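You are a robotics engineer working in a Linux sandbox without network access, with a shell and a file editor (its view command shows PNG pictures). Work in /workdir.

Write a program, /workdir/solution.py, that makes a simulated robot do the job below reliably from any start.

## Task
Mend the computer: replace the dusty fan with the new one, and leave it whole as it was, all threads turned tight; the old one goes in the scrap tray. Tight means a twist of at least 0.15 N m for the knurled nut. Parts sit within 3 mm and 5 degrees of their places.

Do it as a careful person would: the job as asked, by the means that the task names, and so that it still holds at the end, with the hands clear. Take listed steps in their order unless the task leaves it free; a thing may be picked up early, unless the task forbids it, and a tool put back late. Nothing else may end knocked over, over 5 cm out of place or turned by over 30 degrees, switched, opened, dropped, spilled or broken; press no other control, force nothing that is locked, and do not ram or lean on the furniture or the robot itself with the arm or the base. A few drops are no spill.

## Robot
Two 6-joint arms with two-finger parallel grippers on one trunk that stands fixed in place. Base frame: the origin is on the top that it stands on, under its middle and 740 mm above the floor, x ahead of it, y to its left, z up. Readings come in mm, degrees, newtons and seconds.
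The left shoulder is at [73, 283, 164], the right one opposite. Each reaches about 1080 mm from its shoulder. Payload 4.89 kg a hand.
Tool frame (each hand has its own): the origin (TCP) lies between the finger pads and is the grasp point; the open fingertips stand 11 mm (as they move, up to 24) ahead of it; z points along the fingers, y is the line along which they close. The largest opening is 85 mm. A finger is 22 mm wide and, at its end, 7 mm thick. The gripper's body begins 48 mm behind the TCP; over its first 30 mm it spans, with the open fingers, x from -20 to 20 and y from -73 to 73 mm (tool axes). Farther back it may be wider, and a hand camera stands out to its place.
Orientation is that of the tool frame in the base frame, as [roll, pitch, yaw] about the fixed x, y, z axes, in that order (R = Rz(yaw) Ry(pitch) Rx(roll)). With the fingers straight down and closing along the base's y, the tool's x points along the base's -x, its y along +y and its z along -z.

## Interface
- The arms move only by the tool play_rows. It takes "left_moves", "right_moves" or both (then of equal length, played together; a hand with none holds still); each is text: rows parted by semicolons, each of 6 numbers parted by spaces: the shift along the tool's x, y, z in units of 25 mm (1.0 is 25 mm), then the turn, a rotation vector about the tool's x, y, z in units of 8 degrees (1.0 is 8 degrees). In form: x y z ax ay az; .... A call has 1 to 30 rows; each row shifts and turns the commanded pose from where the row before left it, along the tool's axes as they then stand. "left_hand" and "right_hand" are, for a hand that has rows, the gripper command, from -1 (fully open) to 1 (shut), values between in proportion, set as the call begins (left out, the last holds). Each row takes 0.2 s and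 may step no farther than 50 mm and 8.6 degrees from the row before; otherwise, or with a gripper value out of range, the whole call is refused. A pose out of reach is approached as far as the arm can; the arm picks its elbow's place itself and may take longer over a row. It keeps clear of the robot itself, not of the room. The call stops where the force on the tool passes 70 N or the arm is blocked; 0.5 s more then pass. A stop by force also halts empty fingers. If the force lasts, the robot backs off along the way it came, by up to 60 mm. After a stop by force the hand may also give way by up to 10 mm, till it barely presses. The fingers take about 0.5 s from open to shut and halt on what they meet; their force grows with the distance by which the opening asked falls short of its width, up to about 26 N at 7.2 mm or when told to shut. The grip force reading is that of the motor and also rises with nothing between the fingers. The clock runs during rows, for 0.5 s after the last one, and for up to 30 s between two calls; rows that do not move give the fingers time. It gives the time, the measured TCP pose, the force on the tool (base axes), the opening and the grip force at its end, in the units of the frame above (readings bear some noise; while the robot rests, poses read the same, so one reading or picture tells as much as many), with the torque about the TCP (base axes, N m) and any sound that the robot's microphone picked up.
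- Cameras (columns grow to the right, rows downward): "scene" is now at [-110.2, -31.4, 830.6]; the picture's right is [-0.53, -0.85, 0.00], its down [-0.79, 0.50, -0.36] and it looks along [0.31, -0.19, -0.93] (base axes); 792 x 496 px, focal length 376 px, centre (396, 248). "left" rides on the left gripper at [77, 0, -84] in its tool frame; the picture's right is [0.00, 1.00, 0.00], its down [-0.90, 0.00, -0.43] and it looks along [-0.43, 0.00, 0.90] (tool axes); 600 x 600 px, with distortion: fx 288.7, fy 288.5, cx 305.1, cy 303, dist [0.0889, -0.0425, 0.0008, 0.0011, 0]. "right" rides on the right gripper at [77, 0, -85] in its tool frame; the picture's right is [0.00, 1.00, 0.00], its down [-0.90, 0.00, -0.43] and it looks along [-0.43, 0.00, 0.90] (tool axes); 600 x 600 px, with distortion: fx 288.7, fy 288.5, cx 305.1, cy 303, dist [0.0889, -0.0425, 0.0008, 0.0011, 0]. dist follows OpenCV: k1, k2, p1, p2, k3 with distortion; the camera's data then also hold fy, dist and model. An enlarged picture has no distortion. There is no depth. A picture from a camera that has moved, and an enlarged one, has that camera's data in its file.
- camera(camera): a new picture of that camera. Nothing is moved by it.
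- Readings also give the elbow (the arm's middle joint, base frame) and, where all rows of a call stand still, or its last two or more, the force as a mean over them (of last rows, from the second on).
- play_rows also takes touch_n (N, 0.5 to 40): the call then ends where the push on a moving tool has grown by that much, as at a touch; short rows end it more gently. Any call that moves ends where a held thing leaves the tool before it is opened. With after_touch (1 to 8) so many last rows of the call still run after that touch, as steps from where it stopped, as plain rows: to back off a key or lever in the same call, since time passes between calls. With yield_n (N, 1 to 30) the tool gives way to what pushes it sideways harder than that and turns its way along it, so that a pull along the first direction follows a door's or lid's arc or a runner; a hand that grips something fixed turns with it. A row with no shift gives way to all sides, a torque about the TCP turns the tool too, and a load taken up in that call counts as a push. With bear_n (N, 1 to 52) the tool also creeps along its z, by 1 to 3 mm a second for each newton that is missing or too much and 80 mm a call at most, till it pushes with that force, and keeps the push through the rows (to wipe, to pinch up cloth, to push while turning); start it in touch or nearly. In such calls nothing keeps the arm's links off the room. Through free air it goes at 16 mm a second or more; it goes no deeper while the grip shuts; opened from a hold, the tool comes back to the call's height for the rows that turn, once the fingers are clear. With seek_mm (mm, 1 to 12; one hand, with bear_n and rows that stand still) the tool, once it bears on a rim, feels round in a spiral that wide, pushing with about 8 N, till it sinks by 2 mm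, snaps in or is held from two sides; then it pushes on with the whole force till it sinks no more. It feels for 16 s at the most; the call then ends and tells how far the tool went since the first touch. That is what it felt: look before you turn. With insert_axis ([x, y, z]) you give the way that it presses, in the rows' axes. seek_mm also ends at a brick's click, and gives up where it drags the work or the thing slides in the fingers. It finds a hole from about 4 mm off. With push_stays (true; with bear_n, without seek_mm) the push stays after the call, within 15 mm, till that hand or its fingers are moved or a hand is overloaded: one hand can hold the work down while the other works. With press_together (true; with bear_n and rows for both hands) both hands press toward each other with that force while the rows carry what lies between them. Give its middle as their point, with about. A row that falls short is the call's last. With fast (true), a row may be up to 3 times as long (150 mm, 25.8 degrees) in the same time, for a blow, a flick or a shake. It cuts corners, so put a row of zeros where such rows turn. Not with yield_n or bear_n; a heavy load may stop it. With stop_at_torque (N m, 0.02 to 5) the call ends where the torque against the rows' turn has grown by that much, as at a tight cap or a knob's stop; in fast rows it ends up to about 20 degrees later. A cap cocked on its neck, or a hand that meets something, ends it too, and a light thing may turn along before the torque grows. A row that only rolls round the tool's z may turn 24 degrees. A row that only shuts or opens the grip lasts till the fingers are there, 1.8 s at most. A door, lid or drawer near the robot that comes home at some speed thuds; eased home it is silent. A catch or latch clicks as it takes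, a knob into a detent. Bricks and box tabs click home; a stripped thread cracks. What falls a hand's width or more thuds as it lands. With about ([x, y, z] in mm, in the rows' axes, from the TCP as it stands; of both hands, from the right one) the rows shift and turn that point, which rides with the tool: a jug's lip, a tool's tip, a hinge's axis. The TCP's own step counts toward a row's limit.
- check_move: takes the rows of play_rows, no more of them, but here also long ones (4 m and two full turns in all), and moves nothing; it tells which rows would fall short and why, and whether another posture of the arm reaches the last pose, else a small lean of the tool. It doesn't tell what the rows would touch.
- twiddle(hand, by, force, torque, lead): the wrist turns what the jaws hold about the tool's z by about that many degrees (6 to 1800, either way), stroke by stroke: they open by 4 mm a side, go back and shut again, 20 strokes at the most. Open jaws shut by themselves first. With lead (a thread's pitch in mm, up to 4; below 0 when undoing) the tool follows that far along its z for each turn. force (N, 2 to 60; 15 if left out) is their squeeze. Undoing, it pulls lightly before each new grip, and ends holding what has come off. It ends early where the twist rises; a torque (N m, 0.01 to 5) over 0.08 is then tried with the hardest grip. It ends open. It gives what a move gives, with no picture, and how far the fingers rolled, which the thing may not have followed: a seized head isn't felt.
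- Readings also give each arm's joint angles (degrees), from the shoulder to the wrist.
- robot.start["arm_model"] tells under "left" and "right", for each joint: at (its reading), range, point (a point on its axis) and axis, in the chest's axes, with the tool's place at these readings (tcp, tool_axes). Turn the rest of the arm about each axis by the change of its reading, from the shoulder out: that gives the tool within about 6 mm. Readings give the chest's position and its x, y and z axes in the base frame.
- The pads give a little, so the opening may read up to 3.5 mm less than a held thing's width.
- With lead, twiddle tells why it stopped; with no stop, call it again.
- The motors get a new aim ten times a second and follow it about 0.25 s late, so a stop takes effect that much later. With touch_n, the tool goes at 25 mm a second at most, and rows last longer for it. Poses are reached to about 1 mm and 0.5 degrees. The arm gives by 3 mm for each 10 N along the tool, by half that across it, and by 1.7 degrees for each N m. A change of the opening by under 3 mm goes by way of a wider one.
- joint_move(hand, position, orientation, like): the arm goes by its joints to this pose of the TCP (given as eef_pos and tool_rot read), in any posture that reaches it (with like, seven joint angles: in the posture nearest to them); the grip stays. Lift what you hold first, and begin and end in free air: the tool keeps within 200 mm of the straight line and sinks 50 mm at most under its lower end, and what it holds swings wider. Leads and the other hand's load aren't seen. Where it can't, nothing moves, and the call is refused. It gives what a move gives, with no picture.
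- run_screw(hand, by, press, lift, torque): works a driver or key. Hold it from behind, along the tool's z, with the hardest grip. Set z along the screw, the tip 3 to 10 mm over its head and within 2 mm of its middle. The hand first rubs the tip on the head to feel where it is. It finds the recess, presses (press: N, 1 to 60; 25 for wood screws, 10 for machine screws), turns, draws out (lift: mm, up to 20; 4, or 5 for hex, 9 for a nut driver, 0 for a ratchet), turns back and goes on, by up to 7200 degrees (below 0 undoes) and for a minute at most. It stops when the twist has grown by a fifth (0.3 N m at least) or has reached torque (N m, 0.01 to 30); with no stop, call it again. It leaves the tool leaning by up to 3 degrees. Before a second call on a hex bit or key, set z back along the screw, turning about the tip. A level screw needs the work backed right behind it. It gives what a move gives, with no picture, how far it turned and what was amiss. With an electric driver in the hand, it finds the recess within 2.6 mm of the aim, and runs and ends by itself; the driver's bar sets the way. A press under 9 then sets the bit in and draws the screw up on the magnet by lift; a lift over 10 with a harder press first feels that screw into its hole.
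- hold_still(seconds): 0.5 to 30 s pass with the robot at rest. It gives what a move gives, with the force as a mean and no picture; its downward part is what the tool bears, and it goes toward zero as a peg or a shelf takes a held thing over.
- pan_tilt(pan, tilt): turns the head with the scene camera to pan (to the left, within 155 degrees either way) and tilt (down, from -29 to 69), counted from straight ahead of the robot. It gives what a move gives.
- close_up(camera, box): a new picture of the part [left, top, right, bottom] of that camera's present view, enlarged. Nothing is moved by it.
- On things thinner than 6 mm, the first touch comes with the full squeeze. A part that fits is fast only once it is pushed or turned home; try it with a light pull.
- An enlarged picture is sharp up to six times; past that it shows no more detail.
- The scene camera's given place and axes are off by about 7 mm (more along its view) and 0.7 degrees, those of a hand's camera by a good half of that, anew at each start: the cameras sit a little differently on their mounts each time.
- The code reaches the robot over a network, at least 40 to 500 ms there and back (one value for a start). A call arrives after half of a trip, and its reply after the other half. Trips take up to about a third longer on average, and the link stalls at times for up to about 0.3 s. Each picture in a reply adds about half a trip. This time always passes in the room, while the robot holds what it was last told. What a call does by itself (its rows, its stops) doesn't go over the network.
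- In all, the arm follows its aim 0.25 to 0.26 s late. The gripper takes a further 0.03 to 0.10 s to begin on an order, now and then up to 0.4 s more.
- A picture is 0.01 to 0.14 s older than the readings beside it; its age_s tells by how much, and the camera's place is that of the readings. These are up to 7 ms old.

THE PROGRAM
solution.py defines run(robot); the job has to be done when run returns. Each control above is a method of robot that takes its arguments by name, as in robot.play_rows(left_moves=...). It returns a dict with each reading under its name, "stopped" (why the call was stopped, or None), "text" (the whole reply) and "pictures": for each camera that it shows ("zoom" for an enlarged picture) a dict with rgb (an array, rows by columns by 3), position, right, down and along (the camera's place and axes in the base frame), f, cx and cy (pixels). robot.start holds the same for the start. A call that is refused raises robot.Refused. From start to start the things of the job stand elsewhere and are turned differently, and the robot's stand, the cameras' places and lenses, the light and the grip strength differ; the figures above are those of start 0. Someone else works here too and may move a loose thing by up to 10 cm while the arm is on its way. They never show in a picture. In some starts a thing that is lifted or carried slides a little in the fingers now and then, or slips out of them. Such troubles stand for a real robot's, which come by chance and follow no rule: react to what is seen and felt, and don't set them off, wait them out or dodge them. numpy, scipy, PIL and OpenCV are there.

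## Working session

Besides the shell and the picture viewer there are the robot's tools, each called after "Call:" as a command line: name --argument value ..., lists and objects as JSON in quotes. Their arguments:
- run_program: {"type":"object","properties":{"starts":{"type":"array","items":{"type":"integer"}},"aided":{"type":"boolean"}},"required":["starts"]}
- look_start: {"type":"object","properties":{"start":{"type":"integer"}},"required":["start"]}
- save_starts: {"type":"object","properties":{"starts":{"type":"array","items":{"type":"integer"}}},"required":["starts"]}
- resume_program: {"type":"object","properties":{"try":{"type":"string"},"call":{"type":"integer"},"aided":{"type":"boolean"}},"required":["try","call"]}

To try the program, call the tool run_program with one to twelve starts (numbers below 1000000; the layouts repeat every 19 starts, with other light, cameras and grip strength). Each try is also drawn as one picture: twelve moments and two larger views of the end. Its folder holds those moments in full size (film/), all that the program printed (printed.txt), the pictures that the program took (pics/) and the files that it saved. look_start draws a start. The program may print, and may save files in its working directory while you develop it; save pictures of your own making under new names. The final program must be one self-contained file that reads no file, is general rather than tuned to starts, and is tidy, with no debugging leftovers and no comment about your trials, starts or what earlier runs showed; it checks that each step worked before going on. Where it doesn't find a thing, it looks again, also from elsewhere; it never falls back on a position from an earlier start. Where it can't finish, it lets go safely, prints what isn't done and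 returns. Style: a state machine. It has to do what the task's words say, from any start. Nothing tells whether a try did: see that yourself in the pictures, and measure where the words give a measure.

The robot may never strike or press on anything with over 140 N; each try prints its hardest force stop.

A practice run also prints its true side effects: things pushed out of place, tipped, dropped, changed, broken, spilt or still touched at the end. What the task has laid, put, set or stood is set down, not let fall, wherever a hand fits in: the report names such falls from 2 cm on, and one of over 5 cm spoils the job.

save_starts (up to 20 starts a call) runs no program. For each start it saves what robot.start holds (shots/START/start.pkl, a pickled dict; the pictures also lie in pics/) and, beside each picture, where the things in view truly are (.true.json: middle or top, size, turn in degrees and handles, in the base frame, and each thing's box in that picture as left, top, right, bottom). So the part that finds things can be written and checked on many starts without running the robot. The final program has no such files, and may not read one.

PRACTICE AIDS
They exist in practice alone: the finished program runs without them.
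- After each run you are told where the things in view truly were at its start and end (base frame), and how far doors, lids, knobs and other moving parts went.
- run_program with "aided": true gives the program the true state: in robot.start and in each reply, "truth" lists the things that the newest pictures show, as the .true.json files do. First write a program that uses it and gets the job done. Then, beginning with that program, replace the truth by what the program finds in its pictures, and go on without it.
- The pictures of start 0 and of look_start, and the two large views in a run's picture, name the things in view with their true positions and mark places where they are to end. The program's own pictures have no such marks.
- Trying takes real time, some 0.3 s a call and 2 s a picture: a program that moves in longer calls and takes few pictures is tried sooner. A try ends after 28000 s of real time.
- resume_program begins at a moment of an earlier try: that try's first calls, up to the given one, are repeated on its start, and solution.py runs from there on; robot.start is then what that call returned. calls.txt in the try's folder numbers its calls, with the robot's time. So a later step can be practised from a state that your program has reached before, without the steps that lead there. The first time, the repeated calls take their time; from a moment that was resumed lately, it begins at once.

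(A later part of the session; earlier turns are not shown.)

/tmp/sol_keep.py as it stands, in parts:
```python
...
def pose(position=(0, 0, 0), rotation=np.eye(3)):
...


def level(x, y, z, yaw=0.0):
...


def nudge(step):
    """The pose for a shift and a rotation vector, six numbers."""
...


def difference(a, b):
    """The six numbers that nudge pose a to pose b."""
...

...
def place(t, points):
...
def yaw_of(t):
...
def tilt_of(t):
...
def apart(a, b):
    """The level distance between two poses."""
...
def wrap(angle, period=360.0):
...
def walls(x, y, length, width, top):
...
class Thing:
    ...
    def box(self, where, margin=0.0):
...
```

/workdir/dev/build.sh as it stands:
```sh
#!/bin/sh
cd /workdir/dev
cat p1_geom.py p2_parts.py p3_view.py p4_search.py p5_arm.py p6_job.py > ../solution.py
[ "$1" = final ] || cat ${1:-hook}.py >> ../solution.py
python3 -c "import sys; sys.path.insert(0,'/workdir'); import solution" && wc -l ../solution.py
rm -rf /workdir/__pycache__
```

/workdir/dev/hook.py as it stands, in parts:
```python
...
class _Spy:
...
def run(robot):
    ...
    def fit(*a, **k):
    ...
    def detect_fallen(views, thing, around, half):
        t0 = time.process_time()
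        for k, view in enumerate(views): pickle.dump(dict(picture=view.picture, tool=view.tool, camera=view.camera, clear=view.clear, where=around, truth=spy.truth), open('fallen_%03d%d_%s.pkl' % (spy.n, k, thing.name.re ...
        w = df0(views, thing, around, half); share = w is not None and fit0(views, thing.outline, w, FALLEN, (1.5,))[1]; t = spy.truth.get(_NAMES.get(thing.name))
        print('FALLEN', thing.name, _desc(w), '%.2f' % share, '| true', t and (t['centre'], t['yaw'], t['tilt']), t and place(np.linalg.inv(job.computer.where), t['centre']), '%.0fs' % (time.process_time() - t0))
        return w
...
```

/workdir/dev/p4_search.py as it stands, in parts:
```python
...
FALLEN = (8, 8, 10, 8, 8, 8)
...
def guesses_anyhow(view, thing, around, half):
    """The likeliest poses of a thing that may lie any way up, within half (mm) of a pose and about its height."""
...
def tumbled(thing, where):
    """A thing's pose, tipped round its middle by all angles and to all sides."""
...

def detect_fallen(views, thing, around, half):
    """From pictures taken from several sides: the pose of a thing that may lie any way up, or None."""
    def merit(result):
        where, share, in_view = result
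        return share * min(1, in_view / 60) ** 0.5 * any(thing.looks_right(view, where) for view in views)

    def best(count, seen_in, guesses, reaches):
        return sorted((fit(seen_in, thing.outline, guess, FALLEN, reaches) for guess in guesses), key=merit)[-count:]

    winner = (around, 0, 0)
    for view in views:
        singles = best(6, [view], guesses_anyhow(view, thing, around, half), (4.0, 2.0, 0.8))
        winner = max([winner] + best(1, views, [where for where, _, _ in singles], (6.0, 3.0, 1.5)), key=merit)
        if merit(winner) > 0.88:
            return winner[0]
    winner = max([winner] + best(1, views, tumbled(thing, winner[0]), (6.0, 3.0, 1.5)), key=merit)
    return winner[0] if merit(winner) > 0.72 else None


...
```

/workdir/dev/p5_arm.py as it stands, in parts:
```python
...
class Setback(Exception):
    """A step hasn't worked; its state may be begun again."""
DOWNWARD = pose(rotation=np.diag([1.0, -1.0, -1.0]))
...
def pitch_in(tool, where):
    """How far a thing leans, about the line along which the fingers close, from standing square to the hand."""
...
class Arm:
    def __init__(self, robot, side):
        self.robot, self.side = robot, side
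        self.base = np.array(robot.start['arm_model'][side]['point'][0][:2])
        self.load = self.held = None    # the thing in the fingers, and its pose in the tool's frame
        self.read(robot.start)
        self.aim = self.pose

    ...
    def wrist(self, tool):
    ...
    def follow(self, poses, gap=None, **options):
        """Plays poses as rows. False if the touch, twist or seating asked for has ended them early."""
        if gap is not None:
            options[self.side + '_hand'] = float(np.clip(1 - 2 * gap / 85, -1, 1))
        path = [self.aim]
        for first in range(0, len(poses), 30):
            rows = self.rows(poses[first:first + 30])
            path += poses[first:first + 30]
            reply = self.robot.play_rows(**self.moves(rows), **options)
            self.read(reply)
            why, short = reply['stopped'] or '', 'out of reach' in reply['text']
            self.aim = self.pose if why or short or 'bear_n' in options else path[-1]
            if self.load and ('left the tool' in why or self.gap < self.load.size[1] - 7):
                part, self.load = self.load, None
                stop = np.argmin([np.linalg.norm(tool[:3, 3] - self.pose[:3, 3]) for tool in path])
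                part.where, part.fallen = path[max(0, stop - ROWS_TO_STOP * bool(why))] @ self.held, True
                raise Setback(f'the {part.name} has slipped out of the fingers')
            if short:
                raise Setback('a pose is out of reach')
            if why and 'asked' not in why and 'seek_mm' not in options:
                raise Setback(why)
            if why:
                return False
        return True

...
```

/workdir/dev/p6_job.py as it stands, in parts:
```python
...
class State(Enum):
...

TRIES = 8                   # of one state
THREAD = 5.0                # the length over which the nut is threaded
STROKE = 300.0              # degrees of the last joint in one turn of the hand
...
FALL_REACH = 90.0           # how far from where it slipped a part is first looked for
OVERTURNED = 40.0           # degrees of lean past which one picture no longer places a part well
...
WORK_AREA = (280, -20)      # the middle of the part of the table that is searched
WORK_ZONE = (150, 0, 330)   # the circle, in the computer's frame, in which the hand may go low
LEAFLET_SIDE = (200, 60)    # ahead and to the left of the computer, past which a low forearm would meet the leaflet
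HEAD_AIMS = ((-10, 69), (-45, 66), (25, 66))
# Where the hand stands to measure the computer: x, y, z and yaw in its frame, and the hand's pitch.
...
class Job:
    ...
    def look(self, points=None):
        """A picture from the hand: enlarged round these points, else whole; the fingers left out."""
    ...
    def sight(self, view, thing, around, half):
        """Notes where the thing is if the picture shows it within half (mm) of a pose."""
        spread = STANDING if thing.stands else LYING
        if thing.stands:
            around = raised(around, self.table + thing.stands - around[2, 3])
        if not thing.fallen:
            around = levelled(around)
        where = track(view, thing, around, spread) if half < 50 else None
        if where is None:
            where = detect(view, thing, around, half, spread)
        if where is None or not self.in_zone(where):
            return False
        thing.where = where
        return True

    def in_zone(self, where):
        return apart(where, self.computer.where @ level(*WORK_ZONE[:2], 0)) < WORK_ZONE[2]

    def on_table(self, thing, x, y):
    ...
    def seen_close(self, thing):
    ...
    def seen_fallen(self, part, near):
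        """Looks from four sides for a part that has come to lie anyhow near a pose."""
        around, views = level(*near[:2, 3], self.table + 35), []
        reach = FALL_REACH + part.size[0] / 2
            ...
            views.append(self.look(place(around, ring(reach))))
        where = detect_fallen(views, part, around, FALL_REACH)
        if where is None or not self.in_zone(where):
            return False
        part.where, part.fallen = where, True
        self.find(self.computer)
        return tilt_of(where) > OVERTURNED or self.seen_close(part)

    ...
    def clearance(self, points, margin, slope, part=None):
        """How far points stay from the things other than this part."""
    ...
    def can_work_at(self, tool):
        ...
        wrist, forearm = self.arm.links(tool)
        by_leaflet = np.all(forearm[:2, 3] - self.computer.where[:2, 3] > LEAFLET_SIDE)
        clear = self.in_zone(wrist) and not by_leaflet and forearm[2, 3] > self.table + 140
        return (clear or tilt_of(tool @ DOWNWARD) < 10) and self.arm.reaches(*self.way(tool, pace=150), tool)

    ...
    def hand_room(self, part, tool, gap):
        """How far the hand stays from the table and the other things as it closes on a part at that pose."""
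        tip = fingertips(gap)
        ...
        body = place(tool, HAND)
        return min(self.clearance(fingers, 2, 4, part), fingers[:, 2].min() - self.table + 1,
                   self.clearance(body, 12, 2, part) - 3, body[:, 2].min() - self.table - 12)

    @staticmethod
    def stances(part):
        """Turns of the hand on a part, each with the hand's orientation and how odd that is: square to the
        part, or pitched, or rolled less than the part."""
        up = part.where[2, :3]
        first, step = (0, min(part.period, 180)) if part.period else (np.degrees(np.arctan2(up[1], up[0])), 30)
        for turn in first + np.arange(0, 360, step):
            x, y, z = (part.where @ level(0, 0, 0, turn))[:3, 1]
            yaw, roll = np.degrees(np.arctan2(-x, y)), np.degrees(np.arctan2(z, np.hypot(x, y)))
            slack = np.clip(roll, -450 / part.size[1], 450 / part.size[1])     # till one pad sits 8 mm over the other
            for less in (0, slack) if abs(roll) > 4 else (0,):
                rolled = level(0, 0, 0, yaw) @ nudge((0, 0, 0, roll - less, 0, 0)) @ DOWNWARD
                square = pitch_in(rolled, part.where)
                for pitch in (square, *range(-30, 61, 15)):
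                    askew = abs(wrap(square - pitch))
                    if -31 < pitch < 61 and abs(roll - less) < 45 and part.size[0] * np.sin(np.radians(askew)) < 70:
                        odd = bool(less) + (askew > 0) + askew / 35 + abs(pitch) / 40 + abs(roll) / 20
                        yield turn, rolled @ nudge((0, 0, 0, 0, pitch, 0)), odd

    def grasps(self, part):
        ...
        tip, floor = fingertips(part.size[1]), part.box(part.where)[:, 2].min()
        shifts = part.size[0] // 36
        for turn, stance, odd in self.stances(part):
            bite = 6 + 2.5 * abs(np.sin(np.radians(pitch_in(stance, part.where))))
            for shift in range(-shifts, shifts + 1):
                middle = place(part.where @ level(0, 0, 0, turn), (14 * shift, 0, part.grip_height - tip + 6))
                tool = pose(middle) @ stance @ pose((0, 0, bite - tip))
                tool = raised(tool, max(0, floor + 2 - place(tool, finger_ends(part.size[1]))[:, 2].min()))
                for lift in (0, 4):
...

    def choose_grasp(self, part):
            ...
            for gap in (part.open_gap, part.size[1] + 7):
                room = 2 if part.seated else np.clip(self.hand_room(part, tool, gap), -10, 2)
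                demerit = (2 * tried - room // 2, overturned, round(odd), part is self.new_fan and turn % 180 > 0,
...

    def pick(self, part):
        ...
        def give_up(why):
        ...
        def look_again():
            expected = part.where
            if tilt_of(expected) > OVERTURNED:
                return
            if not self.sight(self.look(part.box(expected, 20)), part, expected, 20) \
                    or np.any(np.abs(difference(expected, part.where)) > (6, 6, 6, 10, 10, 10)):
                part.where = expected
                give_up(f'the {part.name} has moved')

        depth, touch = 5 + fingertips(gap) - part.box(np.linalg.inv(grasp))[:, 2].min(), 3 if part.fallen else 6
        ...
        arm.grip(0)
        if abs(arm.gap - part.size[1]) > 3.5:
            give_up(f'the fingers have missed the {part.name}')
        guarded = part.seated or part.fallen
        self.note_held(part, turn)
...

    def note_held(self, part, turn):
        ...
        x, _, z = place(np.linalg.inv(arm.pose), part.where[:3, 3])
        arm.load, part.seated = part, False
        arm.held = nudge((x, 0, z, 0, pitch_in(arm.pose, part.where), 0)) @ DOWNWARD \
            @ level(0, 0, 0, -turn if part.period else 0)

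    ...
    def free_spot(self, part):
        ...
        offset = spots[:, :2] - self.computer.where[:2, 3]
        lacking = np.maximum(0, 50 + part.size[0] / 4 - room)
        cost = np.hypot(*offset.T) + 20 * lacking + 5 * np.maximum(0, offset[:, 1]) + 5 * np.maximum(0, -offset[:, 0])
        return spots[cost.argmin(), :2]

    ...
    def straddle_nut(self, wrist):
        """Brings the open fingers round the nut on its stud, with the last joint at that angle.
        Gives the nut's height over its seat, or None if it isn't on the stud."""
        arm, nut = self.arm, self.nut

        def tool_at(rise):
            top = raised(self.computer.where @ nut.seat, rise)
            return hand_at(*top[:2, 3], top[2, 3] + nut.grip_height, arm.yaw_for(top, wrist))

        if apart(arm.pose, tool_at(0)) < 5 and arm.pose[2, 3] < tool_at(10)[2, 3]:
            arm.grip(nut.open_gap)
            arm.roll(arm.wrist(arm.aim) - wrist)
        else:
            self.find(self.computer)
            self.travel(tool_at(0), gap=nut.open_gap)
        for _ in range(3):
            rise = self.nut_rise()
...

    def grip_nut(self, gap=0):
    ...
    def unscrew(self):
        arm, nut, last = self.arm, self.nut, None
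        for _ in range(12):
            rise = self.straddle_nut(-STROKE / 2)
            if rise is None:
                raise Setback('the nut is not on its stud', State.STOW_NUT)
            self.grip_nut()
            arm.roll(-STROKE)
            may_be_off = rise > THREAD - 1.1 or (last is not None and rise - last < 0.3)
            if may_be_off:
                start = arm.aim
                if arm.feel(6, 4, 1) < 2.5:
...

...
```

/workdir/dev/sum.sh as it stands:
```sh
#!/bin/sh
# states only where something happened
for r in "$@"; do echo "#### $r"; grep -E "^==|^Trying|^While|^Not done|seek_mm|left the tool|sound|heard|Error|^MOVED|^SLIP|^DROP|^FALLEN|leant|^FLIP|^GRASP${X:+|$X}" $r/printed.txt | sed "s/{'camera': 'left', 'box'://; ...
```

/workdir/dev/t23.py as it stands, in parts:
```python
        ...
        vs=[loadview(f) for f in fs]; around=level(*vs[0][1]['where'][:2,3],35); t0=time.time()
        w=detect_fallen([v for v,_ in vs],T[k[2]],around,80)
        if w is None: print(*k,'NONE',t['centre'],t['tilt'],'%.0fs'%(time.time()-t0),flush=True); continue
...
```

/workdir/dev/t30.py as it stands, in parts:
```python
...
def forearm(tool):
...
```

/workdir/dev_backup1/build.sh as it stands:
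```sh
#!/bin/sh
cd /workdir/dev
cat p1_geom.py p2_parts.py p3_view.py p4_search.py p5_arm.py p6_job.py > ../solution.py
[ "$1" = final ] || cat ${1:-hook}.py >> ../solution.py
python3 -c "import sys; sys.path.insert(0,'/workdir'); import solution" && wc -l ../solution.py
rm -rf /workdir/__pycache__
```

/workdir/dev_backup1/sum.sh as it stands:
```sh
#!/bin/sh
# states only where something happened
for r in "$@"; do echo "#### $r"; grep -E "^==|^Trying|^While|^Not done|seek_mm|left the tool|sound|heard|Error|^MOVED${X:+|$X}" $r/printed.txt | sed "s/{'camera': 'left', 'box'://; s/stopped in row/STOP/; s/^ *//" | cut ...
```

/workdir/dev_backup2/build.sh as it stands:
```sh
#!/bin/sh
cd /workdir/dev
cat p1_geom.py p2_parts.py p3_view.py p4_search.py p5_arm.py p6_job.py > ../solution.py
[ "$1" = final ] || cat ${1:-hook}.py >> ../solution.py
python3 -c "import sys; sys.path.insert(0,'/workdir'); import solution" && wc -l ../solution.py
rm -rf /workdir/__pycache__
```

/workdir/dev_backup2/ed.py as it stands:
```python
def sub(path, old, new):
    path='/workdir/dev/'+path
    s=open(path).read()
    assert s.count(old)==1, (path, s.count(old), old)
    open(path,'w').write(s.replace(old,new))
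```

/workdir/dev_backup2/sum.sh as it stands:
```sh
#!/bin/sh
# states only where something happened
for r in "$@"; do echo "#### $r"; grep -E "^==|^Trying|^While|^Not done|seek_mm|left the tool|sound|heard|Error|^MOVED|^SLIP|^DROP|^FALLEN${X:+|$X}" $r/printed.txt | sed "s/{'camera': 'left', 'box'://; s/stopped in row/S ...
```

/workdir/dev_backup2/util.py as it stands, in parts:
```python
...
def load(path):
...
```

View /tmp/m.png

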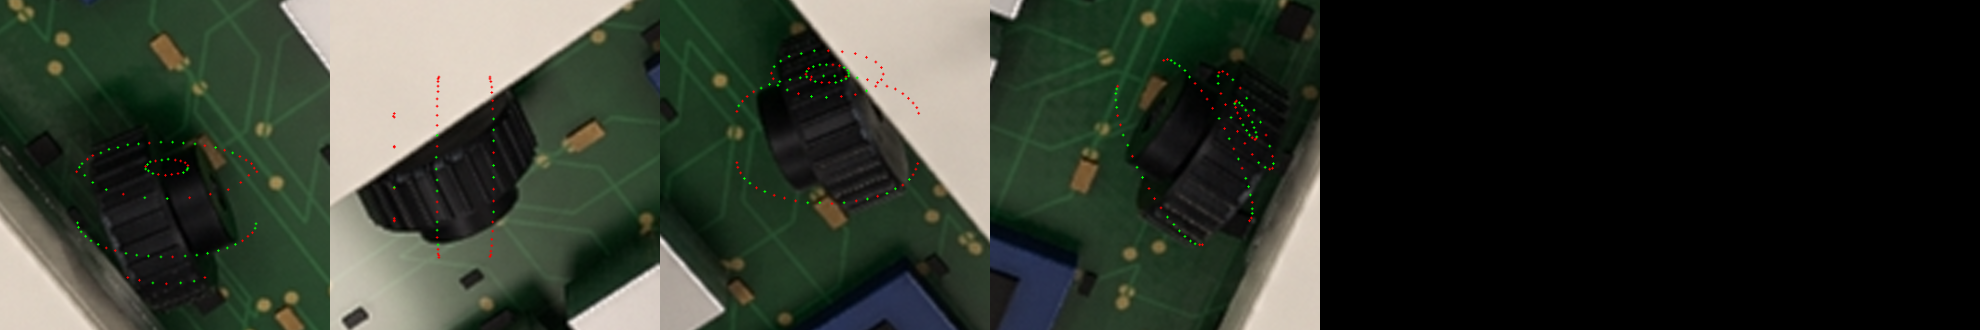

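```bash
cd /workdir/dev; cp -r /workdir/dev /workdir/dev_backup3 2>/dev/null; python3 - <<'EOF'
from ed import sub
f='p6_job.py'
# zone
sub(f,'''WORK_ZONE = (150, 0, 330)   # the circle, in the computer's frame, in which the hand may go low
''','''WORK_ZONE = (150, 0, 330)   # the circle, in the computer's frame, in which the hand works
STRAY = 90.0                # how far beyond that circle a thing is still fetched from
''')
sub(f,'''        if where is None or not self.in_zone(where):
            return False
        thing.where = where
        return True

    def in_zone(self, where):
        return apart(where, self.computer.where @ level(*WORK_ZONE[:2], 0)) < WORK_ZONE[2]
''','''        if where is None or not self.may_fetch(where):
            return False
        thing.where = where
        return True

    def beyond_zone(self, points):
        """The level distance of points from the work zone; below 0 inside."""
        local = place(np.linalg.inv(self.computer.where), points)
        return np.linalg.norm(local[..., :2] - WORK_ZONE[:2], axis=-1) - WORK_ZONE[2]

    def by_leaflet(self, where, margin):
        return np.all(where[:2, 3] - self.computer.where[:2, 3] + margin > LEAFLET_CORNER)

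    def may_fetch(self, where):
        return self.beyond_zone(where[:3, 3]) < STRAY and not self.by_leaflet(where, 45)
''')
sub(f,'''LEAFLET_SIDE = (200, 60)    # ahead and to the left of the computer, past which a low forearm would meet the leaflet
''','''LEAFLET_CORNER = (263, 173)     # how far ahead and to the left of the computer the standing leaflet begins
''')
sub(f,'''        where = detect_fallen(views, part, around, FALL_REACH)
        if where is None or not self.in_zone(where):
            return False
''','''
        def has_room(where):
            middle = part.box(where).mean(0, keepdims=True)
            return self.may_fetch(where) and min(middle[0, 2] - self.table, self.clearance(middle, -4, 4, part)) > 3

        where = detect_fallen(views, part, around, FALL_REACH, has_room)
        if where is None:
            return False
''')
sub(f,'''        by_leaflet = np.all(forearm[:2, 3] - self.computer.where[:2, 3] > LEAFLET_SIDE)
        clear = self.in_zone(wrist) and not by_leaflet and forearm[2, 3] > self.table + 140
''','''        clear = self.beyond_zone(wrist[:3, 3]) < 0 and forearm[2, 3] > self.table + 140 \\
            and not self.by_leaflet(forearm, (63, 113))
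''')
sub(f,'''        lacking = np.maximum(0, 50 + part.size[0] / 4 - room)
''','''        lacking = np.maximum(0, 50 + part.size[0] / 4 - room) + np.maximum(0, self.beyond_zone(spots) + 20)
''')
# unscrew
sub(f,'''        arm, nut, last = self.arm, self.nut, None
        for _ in range(12):
            rise = self.straddle_nut(-STROKE / 2)
            if rise is None:
                raise Setback('the nut is not on its stud', State.STOW_NUT)
            self.grip_nut()
            arm.roll(-STROKE)
            may_be_off = rise > THREAD - 1.1 or (last is not None and rise - last < 0.3)
            if may_be_off:
''','''        arm, nut = self.arm, self.nut
        last = -1 if nut.seated else THREAD
        for _ in range(12):
            turn_in = 120 if last > THREAD - 0.5 else 0     # frees a nut that has caught at the end of its thread
            rise = self.straddle_nut(turn_in - STROKE / 2)
            if rise is None:
                raise Setback('the nut is not on its stud', State.STOW_NUT)
            self.grip_nut()
            if turn_in:
                arm.roll(turn_in, stop_at_torque=0.08)
            arm.roll(arm.wrist(arm.aim) - STROKE / 2)
            if rise > THREAD - 1.1 or rise - last < 0.3:
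''')
# grasps
sub(f,'''    @staticmethod
    def stances(part):
        """Turns of the hand on a part, each with the hand's orientation and how odd that is: square to the
        part, or pitched, or rolled less than the part."""
        up = part.where[2, :3]
        first, step = (0, min(part.period, 180)) if part.period else (np.degrees(np.arctan2(up[1], up[0])), 30)
        for turn in first + np.arange(0, 360, step):
            x, y, z = (part.where @ level(0, 0, 0, turn))[:3, 1]
            yaw, roll = np.degrees(np.arctan2(-x, y)), np.degrees(np.arctan2(z, np.hypot(x, y)))
            slack = np.clip(roll, -450 / part.size[1], 450 / part.size[1])     # till one pad sits 8 mm over the other
            for less in (0, slack) if abs(roll) > 4 else (0,):
                rolled = level(0, 0, 0, yaw) @ nudge((0, 0, 0, roll - less, 0, 0)) @ DOWNWARD
                square = pitch_in(rolled, part.where)
                for pitch in (square, *range(-30, 61, 15)):
                    askew = abs(wrap(square - pitch))
                    if -31 < pitch < 61 and abs(roll - less) < 45 and part.size[0] * np.sin(np.radians(askew)) < 70:
                        odd = bool(less) + (askew > 0) + askew / 35 + abs(pitch) / 40 + abs(roll) / 20
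                        yield turn, rolled @ nudge((0, 0, 0, 0, pitch, 0)), odd
''','''    def closing_lines(self, part):
        """Lines along which the fingers may close on a part, as its turn, their yaw and roll, and how odd that
        is: across the part, or rolled less than it, or for the nut also along the computer's walls."""
        up = part.where[2, :3]
        first, step = (0, min(part.period, 180)) if part.period else (np.degrees(np.arctan2(up[1], up[0])), 30)
        for turn in first + np.arange(0, 360, step):
            x, y, z = (part.where @ level(0, 0, 0, turn))[:3, 1]
            yaw, roll = np.degrees(np.arctan2(-x, y)), np.degrees(np.arctan2(z, np.hypot(x, y)))
            slack = np.clip(roll, -450 / part.size[1], 450 / part.size[1])     # till one pad sits 8 mm over the other
            for less in (0, slack) if abs(roll) > 4 else (0,):
                if abs(roll - less) < 45:
                    yield turn, yaw, roll - less, bool(less) + abs(roll) / 20
        if part is self.nut:
            for yaw in yaw_of(self.computer.where) + np.arange(0, 360, 90):
                yield 0, yaw, 0, 1 + 5 * abs(level(0, 0, 0, yaw)[:3, 1] @ part.where[:3, 2])

    def stances(self, part):
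        """Turns of the hand on a part, each with the hand's orientation, square to the part or pitched,
        and how odd that is."""
        for turn, yaw, roll, odd in self.closing_lines(part):
            rolled = level(0, 0, 0, yaw) @ nudge((0, 0, 0, roll, 0, 0)) @ DOWNWARD
            square = pitch_in(rolled, part.where)
            for pitch in (square, *range(-30, 61, 15)):
                askew = abs(wrap(square - pitch))
                if -31 < pitch < 61 and part.size[0] * np.sin(np.radians(askew)) < 70:
                    yield turn, rolled @ nudge((0, 0, 0, 0, pitch, 0)), odd + (askew > 0) + askew / 35 + abs(pitch) / 40
''')
sub(f,'''        shifts = part.size[0] // 36
        for turn, stance, odd in self.stances(part):
            bite = 6 + 2.5 * abs(np.sin(np.radians(pitch_in(stance, part.where))))
            for shift in range(-shifts, shifts + 1):
                middle = place(part.where @ level(0, 0, 0, turn), (14 * shift, 0, part.grip_height - tip + 6))
                tool = pose(middle) @ stance @ pose((0, 0, bite - tip))
''','''        middle, shifts = place(part.where, (0, 0, part.grip_height - tip + 6)), max(1, part.size[0] // 36)
        for turn, stance, odd in self.stances(part):
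            bite = 6 + 2.5 * abs(np.sin(np.radians(pitch_in(stance, part.where))))
            along = 14 * (part.where @ level(0, 0, 0, turn))[:3, 0] if part.period else 6 * stance[:3, 0]
            for shift in range(-shifts, shifts + 1):
                tool = pose(middle + shift * along) @ stance @ pose((0, 0, bite - tip))
''')
sub(f,'''        if abs(arm.gap - part.size[1]) > 3.5:
            give_up(f'the fingers have missed the {part.name}')
''','''        least = 6 if part is self.nut and tilt_of(part.where) > OVERTURNED else part.size[1] - 3.5
        if not least < arm.gap < part.size[1] + 3.5:
            give_up(f'the fingers have missed the {part.name}')
''')
sub(f,'''        arm.load, part.seated = part, False
''','''        arm.load, arm.width, part.seated = part, arm.gap, False
''')
f='p5_arm.py'
sub(f,'''        self.load = self.held = None    # the thing in the fingers, and its pose in the tool's frame
''','''        self.load = self.held = self.width = None   # the thing in the fingers, its pose there, and their gap on it
''')
sub(f,"self.gap < self.load.size[1] - 7","self.gap < 0.7 * self.width")
f='p4_search.py'
sub(f,'''def detect_fallen(views, thing, around, half):
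    """From pictures taken from several sides: the pose of a thing that may lie any way up, or None."""
    def merit(result):
        where, share, in_view = result
        return share * min(1, in_view / 60) ** 0.5 * any(thing.looks_right(view, where) for view in views)
''','''def detect_fallen(views, thing, around, half, has_room):
    """From pictures taken from several sides: the pose of a thing that may lie any way up where it has room,
    or None."""
    def merit(result):
        where, share, in_view = result
        return share * min(1, in_view / 60) ** 0.5 * any(thing.looks_right(view, where) for view in views)
''')
sub(f,'''        singles = best(6, [view], guesses_anyhow(view, thing, around, half), (4.0, 2.0, 0.8))
        winner = max([winner] + best(1, views, [where for where, _, _ in singles], (6.0, 3.0, 1.5)), key=merit)
''','''        singles = ranked([view], guesses_anyhow(view, thing, around, half), (4.0, 2.0, 0.8))[-6:]
        winner = best([where for where, _, _ in singles])
''')
sub(f,'''    def best(count, seen_in, guesses, reaches):
        return sorted((fit(seen_in, thing.outline, guess, FALLEN, reaches) for guess in guesses), key=merit)[-count:]
''','''    def ranked(seen_in, guesses, reaches):
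        return sorted((fit(seen_in, thing.outline, guess, FALLEN, reaches) for guess in guesses), key=merit)

    def best(guesses):
        results = [result for result in ranked(views, guesses, (6.0, 3.0, 1.5)) if has_room(result[0])]
        return max([winner] + results, key=merit)
''')
sub(f,'''    winner = max([winner] + best(1, views, tumbled(thing, winner[0]), (6.0, 3.0, 1.5)), key=merit)
''','''    winner = best(tumbled(thing, winner[0]))
''')
f='hook.py'
sub(f,"def detect_fallen(views, thing, around, half):","def detect_fallen(views, thing, around, half, has_room):")
sub(f,"w = df0(views, thing, around, half);","w = df0(views, thing, around, half, has_room);")
sub('t23.py',"T[k[2]],around,80)","T[k[2]],around,80,lambda w:True)")
EOF
grep -n "in_zone\|LEAFLET_SIDE" p*.py; ./build.sh
```

```text
1678 ../solution.py
```

```bash
cd /workdir/dev; cp ../dev_backup3/p4_search.py ../dev_backup3/hook.py ../dev_backup3/t23.py . ; python3 - <<'EOF'
from ed import sub
f='p6_job.py'
sub(f,'''
        def has_room(where):
            middle = part.box(where).mean(0, keepdims=True)
            return self.may_fetch(where) and min(middle[0, 2] - self.table, self.clearance(middle, -4, 4, part)) > 3

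        where = detect_fallen(views, part, around, FALL_REACH, has_room)
        if where is None:
            return False
''','''        where = detect_fallen(views, part, around, FALL_REACH)
        if where is None or not self.may_fetch(where):
            return False
''')
EOF
./build.sh; grep -n "detect_fallen" p*.py hook.py t23.py | cut -c1-140
```

```text
1668 ../solution.py
p4_search.py:130:def detect_fallen(views, thing, around, half):
p6_job.py:150:        where = detect_fallen(views, part, around, FALL_REACH)
hook.py:32:    global track, fit, tint, detect_fallen
hook.py:113:    df0 = detect_fallen
hook.py:114:    def detect_fallen(views, thing, around, half):
t23.py:27:        w=detect_fallen([v for v,_ in vs],T[k[2]],around,80)
```

```bash
cd /workdir/dev; sed -i 's/^TRIES = 8                   # of one state/TRIES = 10                  # of one state/' p6_job.py; ./build.sh
```

```text
1668 ../solution.py
```

Call:
run_program --starts '[100,102,101,105,108,110]' --aided true

```text
start 100: the program ran to its end; ended at 1301 s after 725 calls; force stops 0; side effects: none; picture: runs/031_start100/film.png
truly, at the start (base frame, mm): fan middle [219.0, -97.0, 18.0], turned 5.0 degrees; air duct middle [146.0, 132.0, 46.0], turned -90.0 degrees; knurled nut middle [146.0, 100.0, 60.0], turned -90.0 degrees; dusty fan middle [146.0, 160.0, 43.0], turned -90.0 degrees; scrap tray top [151.0, -223.0, 4.0], turned -83.0 degrees; computer leaflet middle [506.0, 515.0, 133.0], turned -90.0 degrees; vice jaw middle [740.0, 199.0, 130.0], slid to -0.0 (shut 0.0, open 80.0); vice screw bar middle [740.0, 125.0, 106.0], turned to 0.0 degrees (shut 0.0, open 200.0)
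truly, at the end (base frame, mm): fan middle [145.0, 162.0, 43.0], turned -92.0 degrees; air duct middle [144.0, 133.0, 46.0], turned -91.0 degrees; knurled nut middle [143.0, 101.0, 60.0], turned -37.0 degrees; dusty fan middle [153.0, -223.0, 12.0], turned -112.0 degrees; scrap tray top [151.0, -223.0, 4.0], turned -83.0 degrees; computer leaflet middle [506.0, 515.0, 133.0], turned -90.0 degrees; red patch lead middle [270.0, 530.0, 2.0]
truly, parts that move: vice jaw slides from 0 (shut) to 80 (open) mm: -0 at the start, -0 to -0 on the way, -0 at the end; vice screw bar turns from 0 (shut) to 200 (open) degrees: 0 at the start, 0 to 0 on the way, 0 at the end

start 102: the program ran to its end; ended at 924 s after 566 calls; force stops 0; side effects: none; picture: runs/031_start102/film.png
truly, at the start (base frame, mm): fan middle [240.0, -27.0, 18.0], turned -9.0 degrees; air duct middle [196.0, 132.0, 46.0], turned -90.0 degrees; knurled nut middle [196.0, 100.0, 60.0], turned -90.0 degrees; dusty fan middle [196.0, 160.0, 43.0], turned -90.0 degrees; scrap tray top [194.0, -225.0, 4.0], turned -91.0 degrees; computer leaflet middle [556.0, 515.0, 133.0], turned -90.0 degrees; vice screw bar middle [790.0, 125.0, 106.0], turned to 0.0 degrees (shut 0.0, open 200.0); vice jaw middle [790.0, 199.0, 130.0], slid to -0.0 (shut 0.0, open 80.0); red patch lead middle [320.0, 530.0, 2.0]
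truly, at the end (base frame, mm): fan middle [195.0, 159.0, 43.0], turned -91.0 degrees; air duct middle [194.0, 133.0, 46.0], turned -91.0 degrees; knurled nut middle [194.0, 100.0, 60.0], turned 147.0 degrees; dusty fan middle [196.0, -227.0, 12.0], turned -151.0 degrees; scrap tray top [194.0, -225.0, 4.0], turned -91.0 degrees; computer leaflet middle [556.0, 515.0, 133.0], turned -90.0 degrees; red patch lead middle [320.0, 530.0, 2.0]; yellow patch lead middle [320.0, 594.0, 2.0]
truly, parts that move: vice screw bar turns from 0 (shut) to 200 (open) degrees: 0 at the start, 0 to 0 on the way, 0 at the end; vice jaw slides from 0 (shut) to 80 (open) mm: -0 at the start, -0 to -0 on the way, -0 at the end

start 101: the program ran to its end; ended at 1187 s after 721 calls; force stops 0; side effects: none; picture: runs/031_start101/film.png
truly, at the start (base frame, mm): fan middle [171.0, -65.0, 18.0], turned 149.0 degrees; air duct middle [196.0, 82.0, 46.0], turned -90.0 degrees; knurled nut middle [196.0, 50.0, 60.0], turned -90.0 degrees; dusty fan middle [196.0, 110.0, 43.0], turned -90.0 degrees; vice jaw middle [790.0, 149.0, 130.0], slid to -0.0 (shut 0.0, open 80.0); vice screw bar middle [790.0, 75.0, 106.0], turned to 0.0 degrees (shut 0.0, open 200.0); computer leaflet middle [544.0, 474.0, 133.0], turned -90.0 degrees
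truly, at the end (base frame, mm): fan middle [194.0, 113.0, 43.0], turned -92.0 degrees; air duct middle [193.0, 85.0, 46.0], turned -92.0 degrees; knurled nut middle [192.0, 52.0, 60.0], turned 173.0 degrees; dusty fan middle [192.0, -287.0, 12.0], turned -159.0 degrees; scrap tray top [190.0, -287.0, 4.0], turned -100.0 degrees; computer leaflet middle [544.0, 474.0, 133.0], turned -90.0 degrees; red patch lead middle [320.0, 480.0, 2.0]; yellow patch lead middle [320.0, 544.0, 2.0]; black patch lead middle [320.0, 608.0, 2.0]
truly, parts that move: vice jaw slides from 0 (shut) to 80 (open) mm: -0 at the start, -0 to -0 on the way, -0 at the end; vice screw bar turns from 0 (shut) to 200 (open) degrees: 0 at the start, 0 to 0 on the way, 0 at the end

start 105: the program ran to its end; ended at 679 s after 446 calls; force stops 0; side effects: none; picture: runs/031_start105/film.png
truly, at the start (base frame, mm): fan middle [273.0, -14.0, 18.0], turned -41.0 degrees; air duct middle [196.0, 132.0, 46.0], turned -90.0 degrees; knurled nut middle [196.0, 100.0, 60.0], turned -90.0 degrees; dusty fan middle [196.0, 160.0, 43.0], turned -90.0 degrees; scrap tray top [159.0, -236.0, 4.0], turned -98.0 degrees; computer leaflet middle [549.0, 523.0, 133.0], turned -91.0 degrees; balance pan middle [870.0, 621.0, 153.0], turned 0.0 degrees; lab balance tare button middle [930.0, 501.0, 121.0], slid to -0.0 (shut 0.0, open 2.0); vice jaw middle [790.0, 199.0, 130.0], slid to -0.0 (shut 0.0, open 80.0); lab balance side door middle [972.0, 620.0, 252.0], slid to 0.0 (shut 0.0, open 108.0); vice screw bar middle [790.0, 125.0, 106.0], turned to 0.0 degrees (shut 0.0, open 200.0); red patch lead middle [320.0, 530.0, 2.0]
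truly, at the end (base frame, mm): fan middle [195.0, 162.0, 43.0], turned -92.0 degrees; air duct middle [194.0, 135.0, 46.0], turned -92.0 degrees; knurled nut middle [193.0, 102.0, 60.0], turned 120.0 degrees; dusty fan middle [158.0, -234.0, 12.0], turned -159.0 degrees; scrap tray top [159.0, -236.0, 4.0], turned -98.0 degrees; computer leaflet middle [549.0, 523.0, 133.0], turned -91.0 degrees; red patch lead middle [320.0, 530.0, 2.0]; yellow patch lead middle [320.0, 594.0, 2.0]
truly, parts that move: lab balance tare button slides from 0 (shut) to 2 (open) mm: -0 at the start, -0 to -0 on the way, -0 at the end; vice jaw slides from 0 (shut) to 80 (open) mm: -0 at the start, -0 to -0 on the way, -0 at the end; lab balance side door slides from 0 (shut) to 108 (open) mm: 0 at the start, 0 to 0 on the way, 0 at the end; vice screw bar turns from 0 (shut) to 200 (open) degrees: 0 at the start, 0 to 0 on the way, 0 at the end

start 108: the program ran to its end; ended at 883 s after 432 calls; force stops 0; side effects: none; picture: runs/031_start108/film.png
truly, at the start (base frame, mm): fan middle [113.0, -72.0, 18.0], turned 62.0 degrees; air duct middle [146.0, 132.0, 46.0], turned -90.0 degrees; knurled nut middle [146.0, 100.0, 60.0], turned -90.0 degrees; dusty fan middle [146.0, 160.0, 43.0], turned -90.0 degrees; scrap tray top [134.0, -227.0, 4.0], turned -97.0 degrees; computer leaflet middle [500.0, 514.0, 133.0], turned -91.0 degrees; vice screw bar middle [740.0, 125.0, 106.0], turned to 0.0 degrees (shut 0.0, open 200.0); balance pan middle [820.0, 621.0, 153.0], turned 0.0 degrees; vice jaw middle [740.0, 199.0, 130.0], slid to -0.0 (shut 0.0, open 80.0); red patch lead middle [270.0, 530.0, 2.0]; yellow patch lead middle [270.0, 594.0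, 2.0]; lab balance tare button middle [880.0, 501.0, 121.0], slid to -0.0 (shut 0.0, open 2.0)
truly, at the end (base frame, mm): fan middle [113.0, -72.0, 18.0], turned 62.0 degrees; air duct middle [143.0, 133.0, 46.0], turned -91.0 degrees; knurled nut middle [186.0, 103.0, 28.0], turned 122.0 degrees; dusty fan middle [144.0, 161.0, 43.0], turned -91.0 degrees; scrap tray top [134.0, -227.0, 4.0], turned -97.0 degrees; computer leaflet middle [500.0, 514.0, 133.0], turned -91.0 degrees; red patch lead middle [270.0, 530.0, 2.0]
truly, parts that move: vice screw bar turns from 0 (shut) to 200 (open) degrees: 0 at the start, 0 to 0 on the way, 0 at the end; vice jaw slides from 0 (shut) to 80 (open) mm: -0 at the start, -0 to -0 on the way, -0 at the end; lab balance tare button slides from 0 (shut) to 2 (open) mm: -0 at the start, -0 to -0 on the way, -0 at the end

start 110: the program ran to its end; ended at 862 s after 536 calls; force stops 0; side effects: none; picture: runs/031_start110/film.png
truly, at the start (base frame, mm): fan middle [198.0, -185.0, 18.0], turned -5.0 degrees; air duct middle [196.0, 32.0, 46.0], turned -90.0 degrees; knurled nut middle [196.0, 0.0, 60.0], turned -90.0 degrees; dusty fan middle [196.0, 60.0, 43.0], turned -90.0 degrees; vice jaw middle [790.0, 100.0, 130.0], slid to -0.0 (shut 0.0, open 80.0); vice screw bar middle [790.0, 25.0, 106.0], turned to 0.0 degrees (shut 0.0, open 200.0)
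truly, at the end (base frame, mm): fan middle [195.0, 61.0, 43.0], turned -91.0 degrees; air duct middle [194.0, 35.0, 46.0], turned -90.0 degrees; knurled nut middle [194.0, 1.0, 60.0], turned 111.0 degrees; dusty fan middle [220.0, -333.0, 12.0], turned -114.0 degrees; scrap tray top [219.0, -334.0, 4.0], turned -84.0 degrees; computer leaflet middle [553.0, 424.0, 133.0], turned -90.0 degrees; red patch lead middle [320.0, 430.0, 2.0]; yellow patch lead middle [320.0, 494.0, 2.0]; black patch lead middle [320.0, 558.0, 2.0]
truly, parts that move: vice jaw slides from 0 (shut) to 80 (open) mm: -0 at the start, -0 to -0 on the way, -0 at the end; vice screw bar turns from 0 (shut) to 200 (open) degrees: 0 at the start, 0 to 0 on the way, 0 at the end
```

```bash
cd /workdir; W=165 N=45 dev/sum.sh runs/031_start108 runs/031_start100 runs/031_start101
```

```text
#### runs/031_start108
STOW_NUT: DROP nut at [31.9 -1.  32. ]
STOW_NUT: FALLEN nut [186.1 103.1  34.2] yaw -147.0 tilt 0.2 0.88 | true ([186.0, 103.0, 28.0], 122.0, 0) [ 29.8  41.9 -24.6] 38s
STOW_NUT: FALLEN nut [186.2 103.1  34.5] yaw -37.5 tilt 2.4 0.72 | true ([186.0, 103.0, 28.0], 122.0, 0) [ 30.1  42.2 -24.4] 36s
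STOW_NUT: GRASP nut tilt 2 turn 0 gap 42 held pitch 0 hand tilt 2 at [ 4.9  3.8 18. ] room 3.6 5s
STOW_NUT: Trying to put the nut aside: the nut has moved.
STOW_NUT: FALLEN nut [186.1 103.2  34.5] yaw 63.7 tilt 0.2 0.88 | true ([186.0, 103.0, 28.0], 122.0, 0) [ 30.1  42.  -24.5] 13s
STOW_NUT: GRASP nut tilt 0 turn 0 gap 42 held pitch 0 hand tilt 0 at [ 2.5 -5.5 18. ] room 3.9 3s
STOW_NUT: Trying to put the nut aside: the nut has moved.
STOW_NUT: FALLEN nut [185.9 103.1  34. ] yaw -27.5 tilt 0.6 0.89 | true ([186.0, 103.0, 28.0], 122.0, 0) [ 30.3  41.9 -24.2] 13s
STOW_NUT: GRASP nut tilt 1 turn 0 gap 42 held pitch -0 hand tilt 1 at [ 5.4  2.6 18. ] room 3.4 5s
STOW_NUT: Trying to put the nut aside: the nut has moved.
STOW_NUT: FALLEN nut [186.1 103.   34.1] yaw 151.2 tilt 0.9 0.89 | true ([186.0, 103.0, 28.0], 122.0, 0) [ 30.1  42.1 -24.5] 12s
STOW_NUT: GRASP nut tilt 1 turn 0 gap 42 held pitch -29 hand tilt 30 at [ 2.5  1.4 18.1] room -6.0 5s
STOW_NUT: Trying to put the nut aside: the fingers find no room beside the nut.
STOW_NUT: FALLEN nut [185.9 103.1  34.5] yaw -91.6 tilt 1.4 0.87 | true ([186.0, 103.0, 28.0], 122.0, 0) [ 30.   42.2 -24.3] 36s
STOW_NUT: GRASP nut tilt 1 turn 371 gap 42 held pitch 0 hand tilt 1 at [ 0.  0. 14.] room -27.3 5s
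STOW_NUT: Trying to put the nut aside: something is in the way over the nut.
STOW_NUT: FALLEN nut [185.8 102.8  34.3] yaw 75.1 tilt 0.2 0.89 | true ([186.0, 103.0, 28.0], 122.0, 0) [ 29.9  42.6 -24.4] 6s
STOW_NUT: FALLEN nut [185.7 103.1  34.5] yaw 71.6 tilt 1.5 0.77 | true ([186.0, 103.0, 28.0], 122.0, 0) [ 30.   42.3 -24.3] 37s
STOW_NUT: GRASP nut tilt 2 turn 458 gap 42 held pitch 31 hand tilt 30 at [-0.6  3.4 18.3] room -2.2 4s
STOW_NUT: Trying to put the nut aside: something is in the way over the nut.
STOW_NUT: FALLEN nut [185.6 102.9  34.3] yaw 58.5 tilt 0.2 0.89 | true ([186.0, 103.0, 28.0], 122.0, 0) [ 30.   42.3 -24.1] 12s
STOW_NUT: GRASP nut tilt 0 turn -2 gap 42 held pitch -0 hand tilt 0 at [ 0.  0. 14.] room -26.3 5s
STOW_NUT: Trying to put the nut aside: something is in the way over the nut.
STOW_NUT: FALLEN nut [185.6 102.8  34.4] yaw -98.7 tilt 0.8 0.86 | true ([186.0, 103.0, 28.0], 122.0, 0) [ 29.7  42.6 -24.4] 37s
STOW_NUT: GRASP nut tilt 1 turn 230 gap 42 held pitch -0 hand tilt 1 at [ 0. -0. 14.] room -25.3 4s
STOW_NUT: Trying to put the nut aside: something is in the way over the nut.
STOW_NUT: FALLEN nut [185.7 102.8  34.6] yaw 109.4 tilt 0.3 0.88 | true ([186.0, 103.0, 28.0], 122.0, 0) [ 29.6  42.4 -24.5] 19s
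STOW_NUT: GRASP nut tilt 0 turn 293 gap 42 held pitch 30 hand tilt 30 at [ 3.2 -7.6 14.3] room -28.5 5s
STOW_NUT: Trying to put the nut aside: something is in the way over the nut.
STOW_NUT: Not done: put the nut aside; put the duct aside; put the dusty fan in the scrap tray; fit the new fan; fit the duct; set the nut on its stud; run the nut down; tight
#### runs/031_start100
STOW_NUT: DROP nut at [32.5  0.6 32.9]
STOW_NUT: FALLEN nut [144.6 100.2  71.1] yaw 123.3 tilt 0.4 0.99 | true ([145.0, 100.0, 65.0], 143.0, 0) [32.4  0.3 11.9] 5s
STOW_NUT: DROP nut at [28.3 57.8 19. ]
STOW_NUT: FALLEN nut [178.9 111.6  31. ] yaw -14.0 tilt 123.9 0.88 | true ([185.0, 112.0, 35.0], -172.0, 121) [ 20.5  40.2 -17.6] 36s
STOW_NUT: GRASP nut tilt 124 turn 379 gap 42 held pitch -158 hand tilt 38 at [-12.1   1.8 -29.7] room -3.7 6s
STOW_NUT: Trying to put the nut aside: the fingers have missed the nut.
STOW_NUT: FALLEN nut [178.6 104.1  31.4] yaw 40.8 tilt 120.4 0.82 | true ([184.0, 105.0, 35.0], -147.0, 119) [ 27.6  39.2 -17.7] 28s
STOW_NUT: GRASP nut tilt 120 turn 111 gap 42 held pitch 135 hand tilt 58 at [-18.9   5.1 -22.1] room -5.8 5s
STOW_NUT: Trying to put the nut aside: the fingers find no room beside the nut.
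STOW_NUT: FALLEN nut [178.3 104.   31.4] yaw 41.2 tilt 119.8 0.83 | true ([184.0, 105.0, 35.0], -147.0, 119) [ 27.5  39.6 -17.6] 34s
STOW_NUT: GRASP nut tilt 120 turn 111 gap 42 held pitch -150 hand tilt 50 at [-11.9 -13.5 -24.4] room -4.8 5s
STOW_NUT: Trying to put the nut aside: the fingers find no room beside the nut.
STOW_NUT: FALLEN nut [141.7 161.5  46.6] yaw -72.5 tilt 143.4 0.75 | true ([184.0, 105.0, 35.0], -147.0, 119) [ 27.5  39.5 -18. ] 36s
STOW_NUT: GRASP nut tilt 143 turn 328 gap 42 held pitch -143 hand tilt 0 at [-10.3   6.5 -20.5] room -4.6 7s
STOW_NUT: Trying to put the nut aside: the fingers have missed the nut.
STOW_NUT: FALLEN nut [200.7 105.   35.3] yaw -90.8 tilt 28.7 0.96 | true ([204.0, 105.0, 30.0], -15.0, 28) [ 27.6  59.2 -23. ] 6s
STOW_NUT: GRASP nut tilt 29 turn 99 gap 42 held pitch -0 hand tilt 29 at [-0.3  1.9 17.5] room 3.1 7s
STOW_DUCT: DROP duct at [15.1 25.6 33.3]
STOW_DUCT: FALLEN duct [181.4 115.3  51.3] yaw -98.7 tilt 31.0 0.94 | true ([178.0, 116.0, 45.0], -99.0, 30) [16.3 33.2 -7.9] 16s
STOW_DUCT: GRASP duct tilt 31 turn 180 gap 72 held pitch 0 hand tilt 23 at [-28.   -1.9   8.4] room 3.5 2s
STOW_DUCT: DROP duct at [17.1 35.8 21.2]
STOW_DUCT: FALLEN duct [187.9 113.9  51.1] yaw -92.0 tilt 30.9 0.94 | true ([184.0, 114.0, 45.0], -92.0, 30) [18.4 39.3 -8. ] 14s
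STOW_DUCT: GRASP duct tilt 31 turn 180 gap 72 held pitch 0 hand tilt 31 at [-28.2  -2.1  12.1] room 2.9 2s
SCRAP_FAN: DROP dusty fan at [32.7  1.5 35.5]
SCRAP_FAN: FALLEN dusty fan [188.3  98.6  52.2] yaw -26.3 tilt 39.3 0.90 | true ([184.0, 98.0, 47.0], -107.0, 39) [34.3 39.6 -5.7] 17s
SCRAP_FAN: GRASP dusty fan tilt 39 turn 180 gap 66 held pitch -0 hand tilt 39 at [-0.  0.  9.] room 4.0 2s
FIT_FAN: DROP new fan at [87.9 35.  19.2]
FIT_FAN: FALLEN new fan [179.   55.2  44.9] yaw 131.6 tilt 17.4 0.83 | true ([179.0, 53.0, 39.0], -49.0, 17) [ 79.8  35.  -13.9] 78s
FIT_FAN: GRASP new fan tilt 17 turn 180 gap 66 held pitch -0 hand tilt 14 at [-0.1 -2.3  8.8] room 2.2 2s
FIT_FAN: #415 t=966 rows12  -> [145.3, 160.5, 82.3] [180.0, -0.2, 89.4] F[0.0, -0.5, -0.5] Tz0.05 gap 0.0 j6 -48 ['STOP 12 (left hand): the held thing left the tool; the comm
FIT_FAN: FALLEN new fan [148.7 155.5  55.1] yaw 92.8 tilt 14.4 0.87 | true ([149.0, 154.0, 49.0], -87.0, 14) [-21.3   4.   -3.6] 76s
FIT_FAN: GRASP new fan tilt 14 turn 180 gap 66 held pitch -14 hand tilt 1 at [ 4.6 -0.  11.8] room 5.9 1s
#### runs/031_start101
STOW_NUT: DROP nut at [33.7 -0.1 33.1]
STOW_NUT: FALLEN nut [237.9  43.   35.6] yaw -165.2 tilt 0.5 0.88 | true ([238.0, 43.0, 28.0], -151.0, 0) [ 39.8  44.  -25.9] 13s
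STOW_NUT: FALLEN nut [237.5  43.4  35.3] yaw 163.6 tilt 0.7 0.81 | true ([238.0, 43.0, 28.0], -151.0, 0) [ 39.9  43.9 -25.5] 38s
STOW_NUT: GRASP nut tilt 1 turn 8 gap 42 held pitch -0 hand tilt 1 at [-5.9 -0.9 18. ] room 2.9 4s
STOW_NUT: Trying to put the nut aside: the nut has moved.
STOW_NUT: FALLEN nut [237.8  42.8  35.3] yaw 56.8 tilt 0.4 0.88 | true ([238.0, 43.0, 28.0], -151.0, 0) [ 39.7  43.8 -25.5] 6s
STOW_NUT: GRASP nut tilt 0 turn -77 gap 42 held pitch -45 hand tilt 45 at [-1.7  6.9 16.8] room 3.8 4s
STOW_NUT: Trying to put the nut aside: something is in the way over the nut.
STOW_NUT: FALLEN nut [237.9  43.1  35.9] yaw 162.8 tilt 0.5 0.90 | true ([238.0, 43.0, 28.0], -151.0, 0) [ 39.9  44.  -25.7] 5s
STOW_NUT: GRASP nut tilt 1 turn 0 gap 42 held pitch 0 hand tilt 0 at [-5.7 -1.9 14. ] room 5.9 4s
STOW_NUT: Trying to put the nut aside: the nut has moved.
STOW_NUT: FALLEN nut [238.   43.   35.8] yaw 107.9 tilt 0.1 0.89 | true ([238.0, 43.0, 28.0], -151.0, 0) [ 39.8  44.  -25.6] 5s
STOW_NUT: GRASP nut tilt 0 turn 254 gap 42 held pitch 0 hand tilt 0 at [-1.7 -5.8 14. ] room 3.1 4s
STOW_DUCT: DROP duct at [ 5.2 13.4 32.8]
STOW_DUCT: FALLEN duct [229.1  69.3  55.3] yaw -116.3 tilt 27.2 0.92 | true ([226.0, 70.0, 48.0], -117.0, 27) [12.8 31.9 -5.5] 15s
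STOW_DUCT: GRASP duct tilt 27 turn 180 gap 64 held pitch 0 hand tilt 27 at [14.   0.   8.5] room 2.4 2s
SCRAP_FAN: DROP dusty fan at [76.1 -1.  34.3]
SCRAP_FAN: FALLEN dusty fan [172.7   3.1  47.5] yaw -14.1 tilt 14.1 0.96 | true ([173.0, 2.0, 40.0], -105.0, 14) [ 81.5 -20.5 -13.6] 17s
SCRAP_FAN: GRASP dusty fan tilt 14 turn 90 gap 66 held pitch 0 hand tilt 14 at [ 0.2 -0.9 12.9] room 3.7 2s
FIT_NUT: DROP nut at [31.9 13.5 33. ]
FIT_NUT: FALLEN nut [208.8  52.7  69.3] yaw 165.8 tilt 19.8 0.91 | true ([207.0, 52.0, 62.0], -145.0, 20) [31.  12.9  8.5] 6s
FIT_NUT: FALLEN nut [208.3  52.9  69.1] yaw 24.1 tilt 18.5 0.92 | true ([207.0, 52.0, 62.0], -145.0, 20) [31.3 13.   8.4] 7s
FIT_NUT: GRASP nut tilt 19 turn 345 gap 42 held pitch 0 hand tilt 19 at [ 0.  0. 14.] room 4.4 7s
```

```bash
cd /workdir/dev; python3 - <<'EOF'
from ed import sub
f='p6_job.py'
sub(f,'''            expected = part.where
            if tilt_of(expected) > OVERTURNED:
                return
            if not self.sight(self.look(part.box(expected, 20)), part, expected, 20) \\
                    or np.any(np.abs(difference(expected, part.where)) > (6, 6, 6, 10, 10, 10)):
                part.where = expected
                give_up(f'the {part.name} has moved')
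''','''            expected = part.where
            seen = tilt_of(expected) < OVERTURNED and self.sight(self.look(part.box(expected, 20)), part, expected, 20)
            if not seen or np.any(np.abs(difference(expected, part.where)) > (6, 6, 6, 10, 10, 10)):
                part.where = expected
                if not part.fallen:     # a fallen part may lie half hidden, and is felt for
                    raise Setback(f'the {part.name} has moved')
''')
sub(f,"np.clip(self.hand_room(part, tool, gap), -10, 2)","min(self.hand_room(part, tool, gap), 2)")
sub(f,"self.clearance(fingers, 2, 4, part)","self.clearance(fingers, 1, 10, part)")
sub(f,"return tilt_of(where) > OVERTURNED or self.seen_close(part)","return part is self.nut or tilt_of(where) > OVERTURNED or self.seen_close(part)")
sub('p4_search.py',"merit(winner) > 0.72 else","merit(winner) > thing.least_share + 0.1 else")
EOF
./build.sh
```

```text
1667 ../solution.py
```

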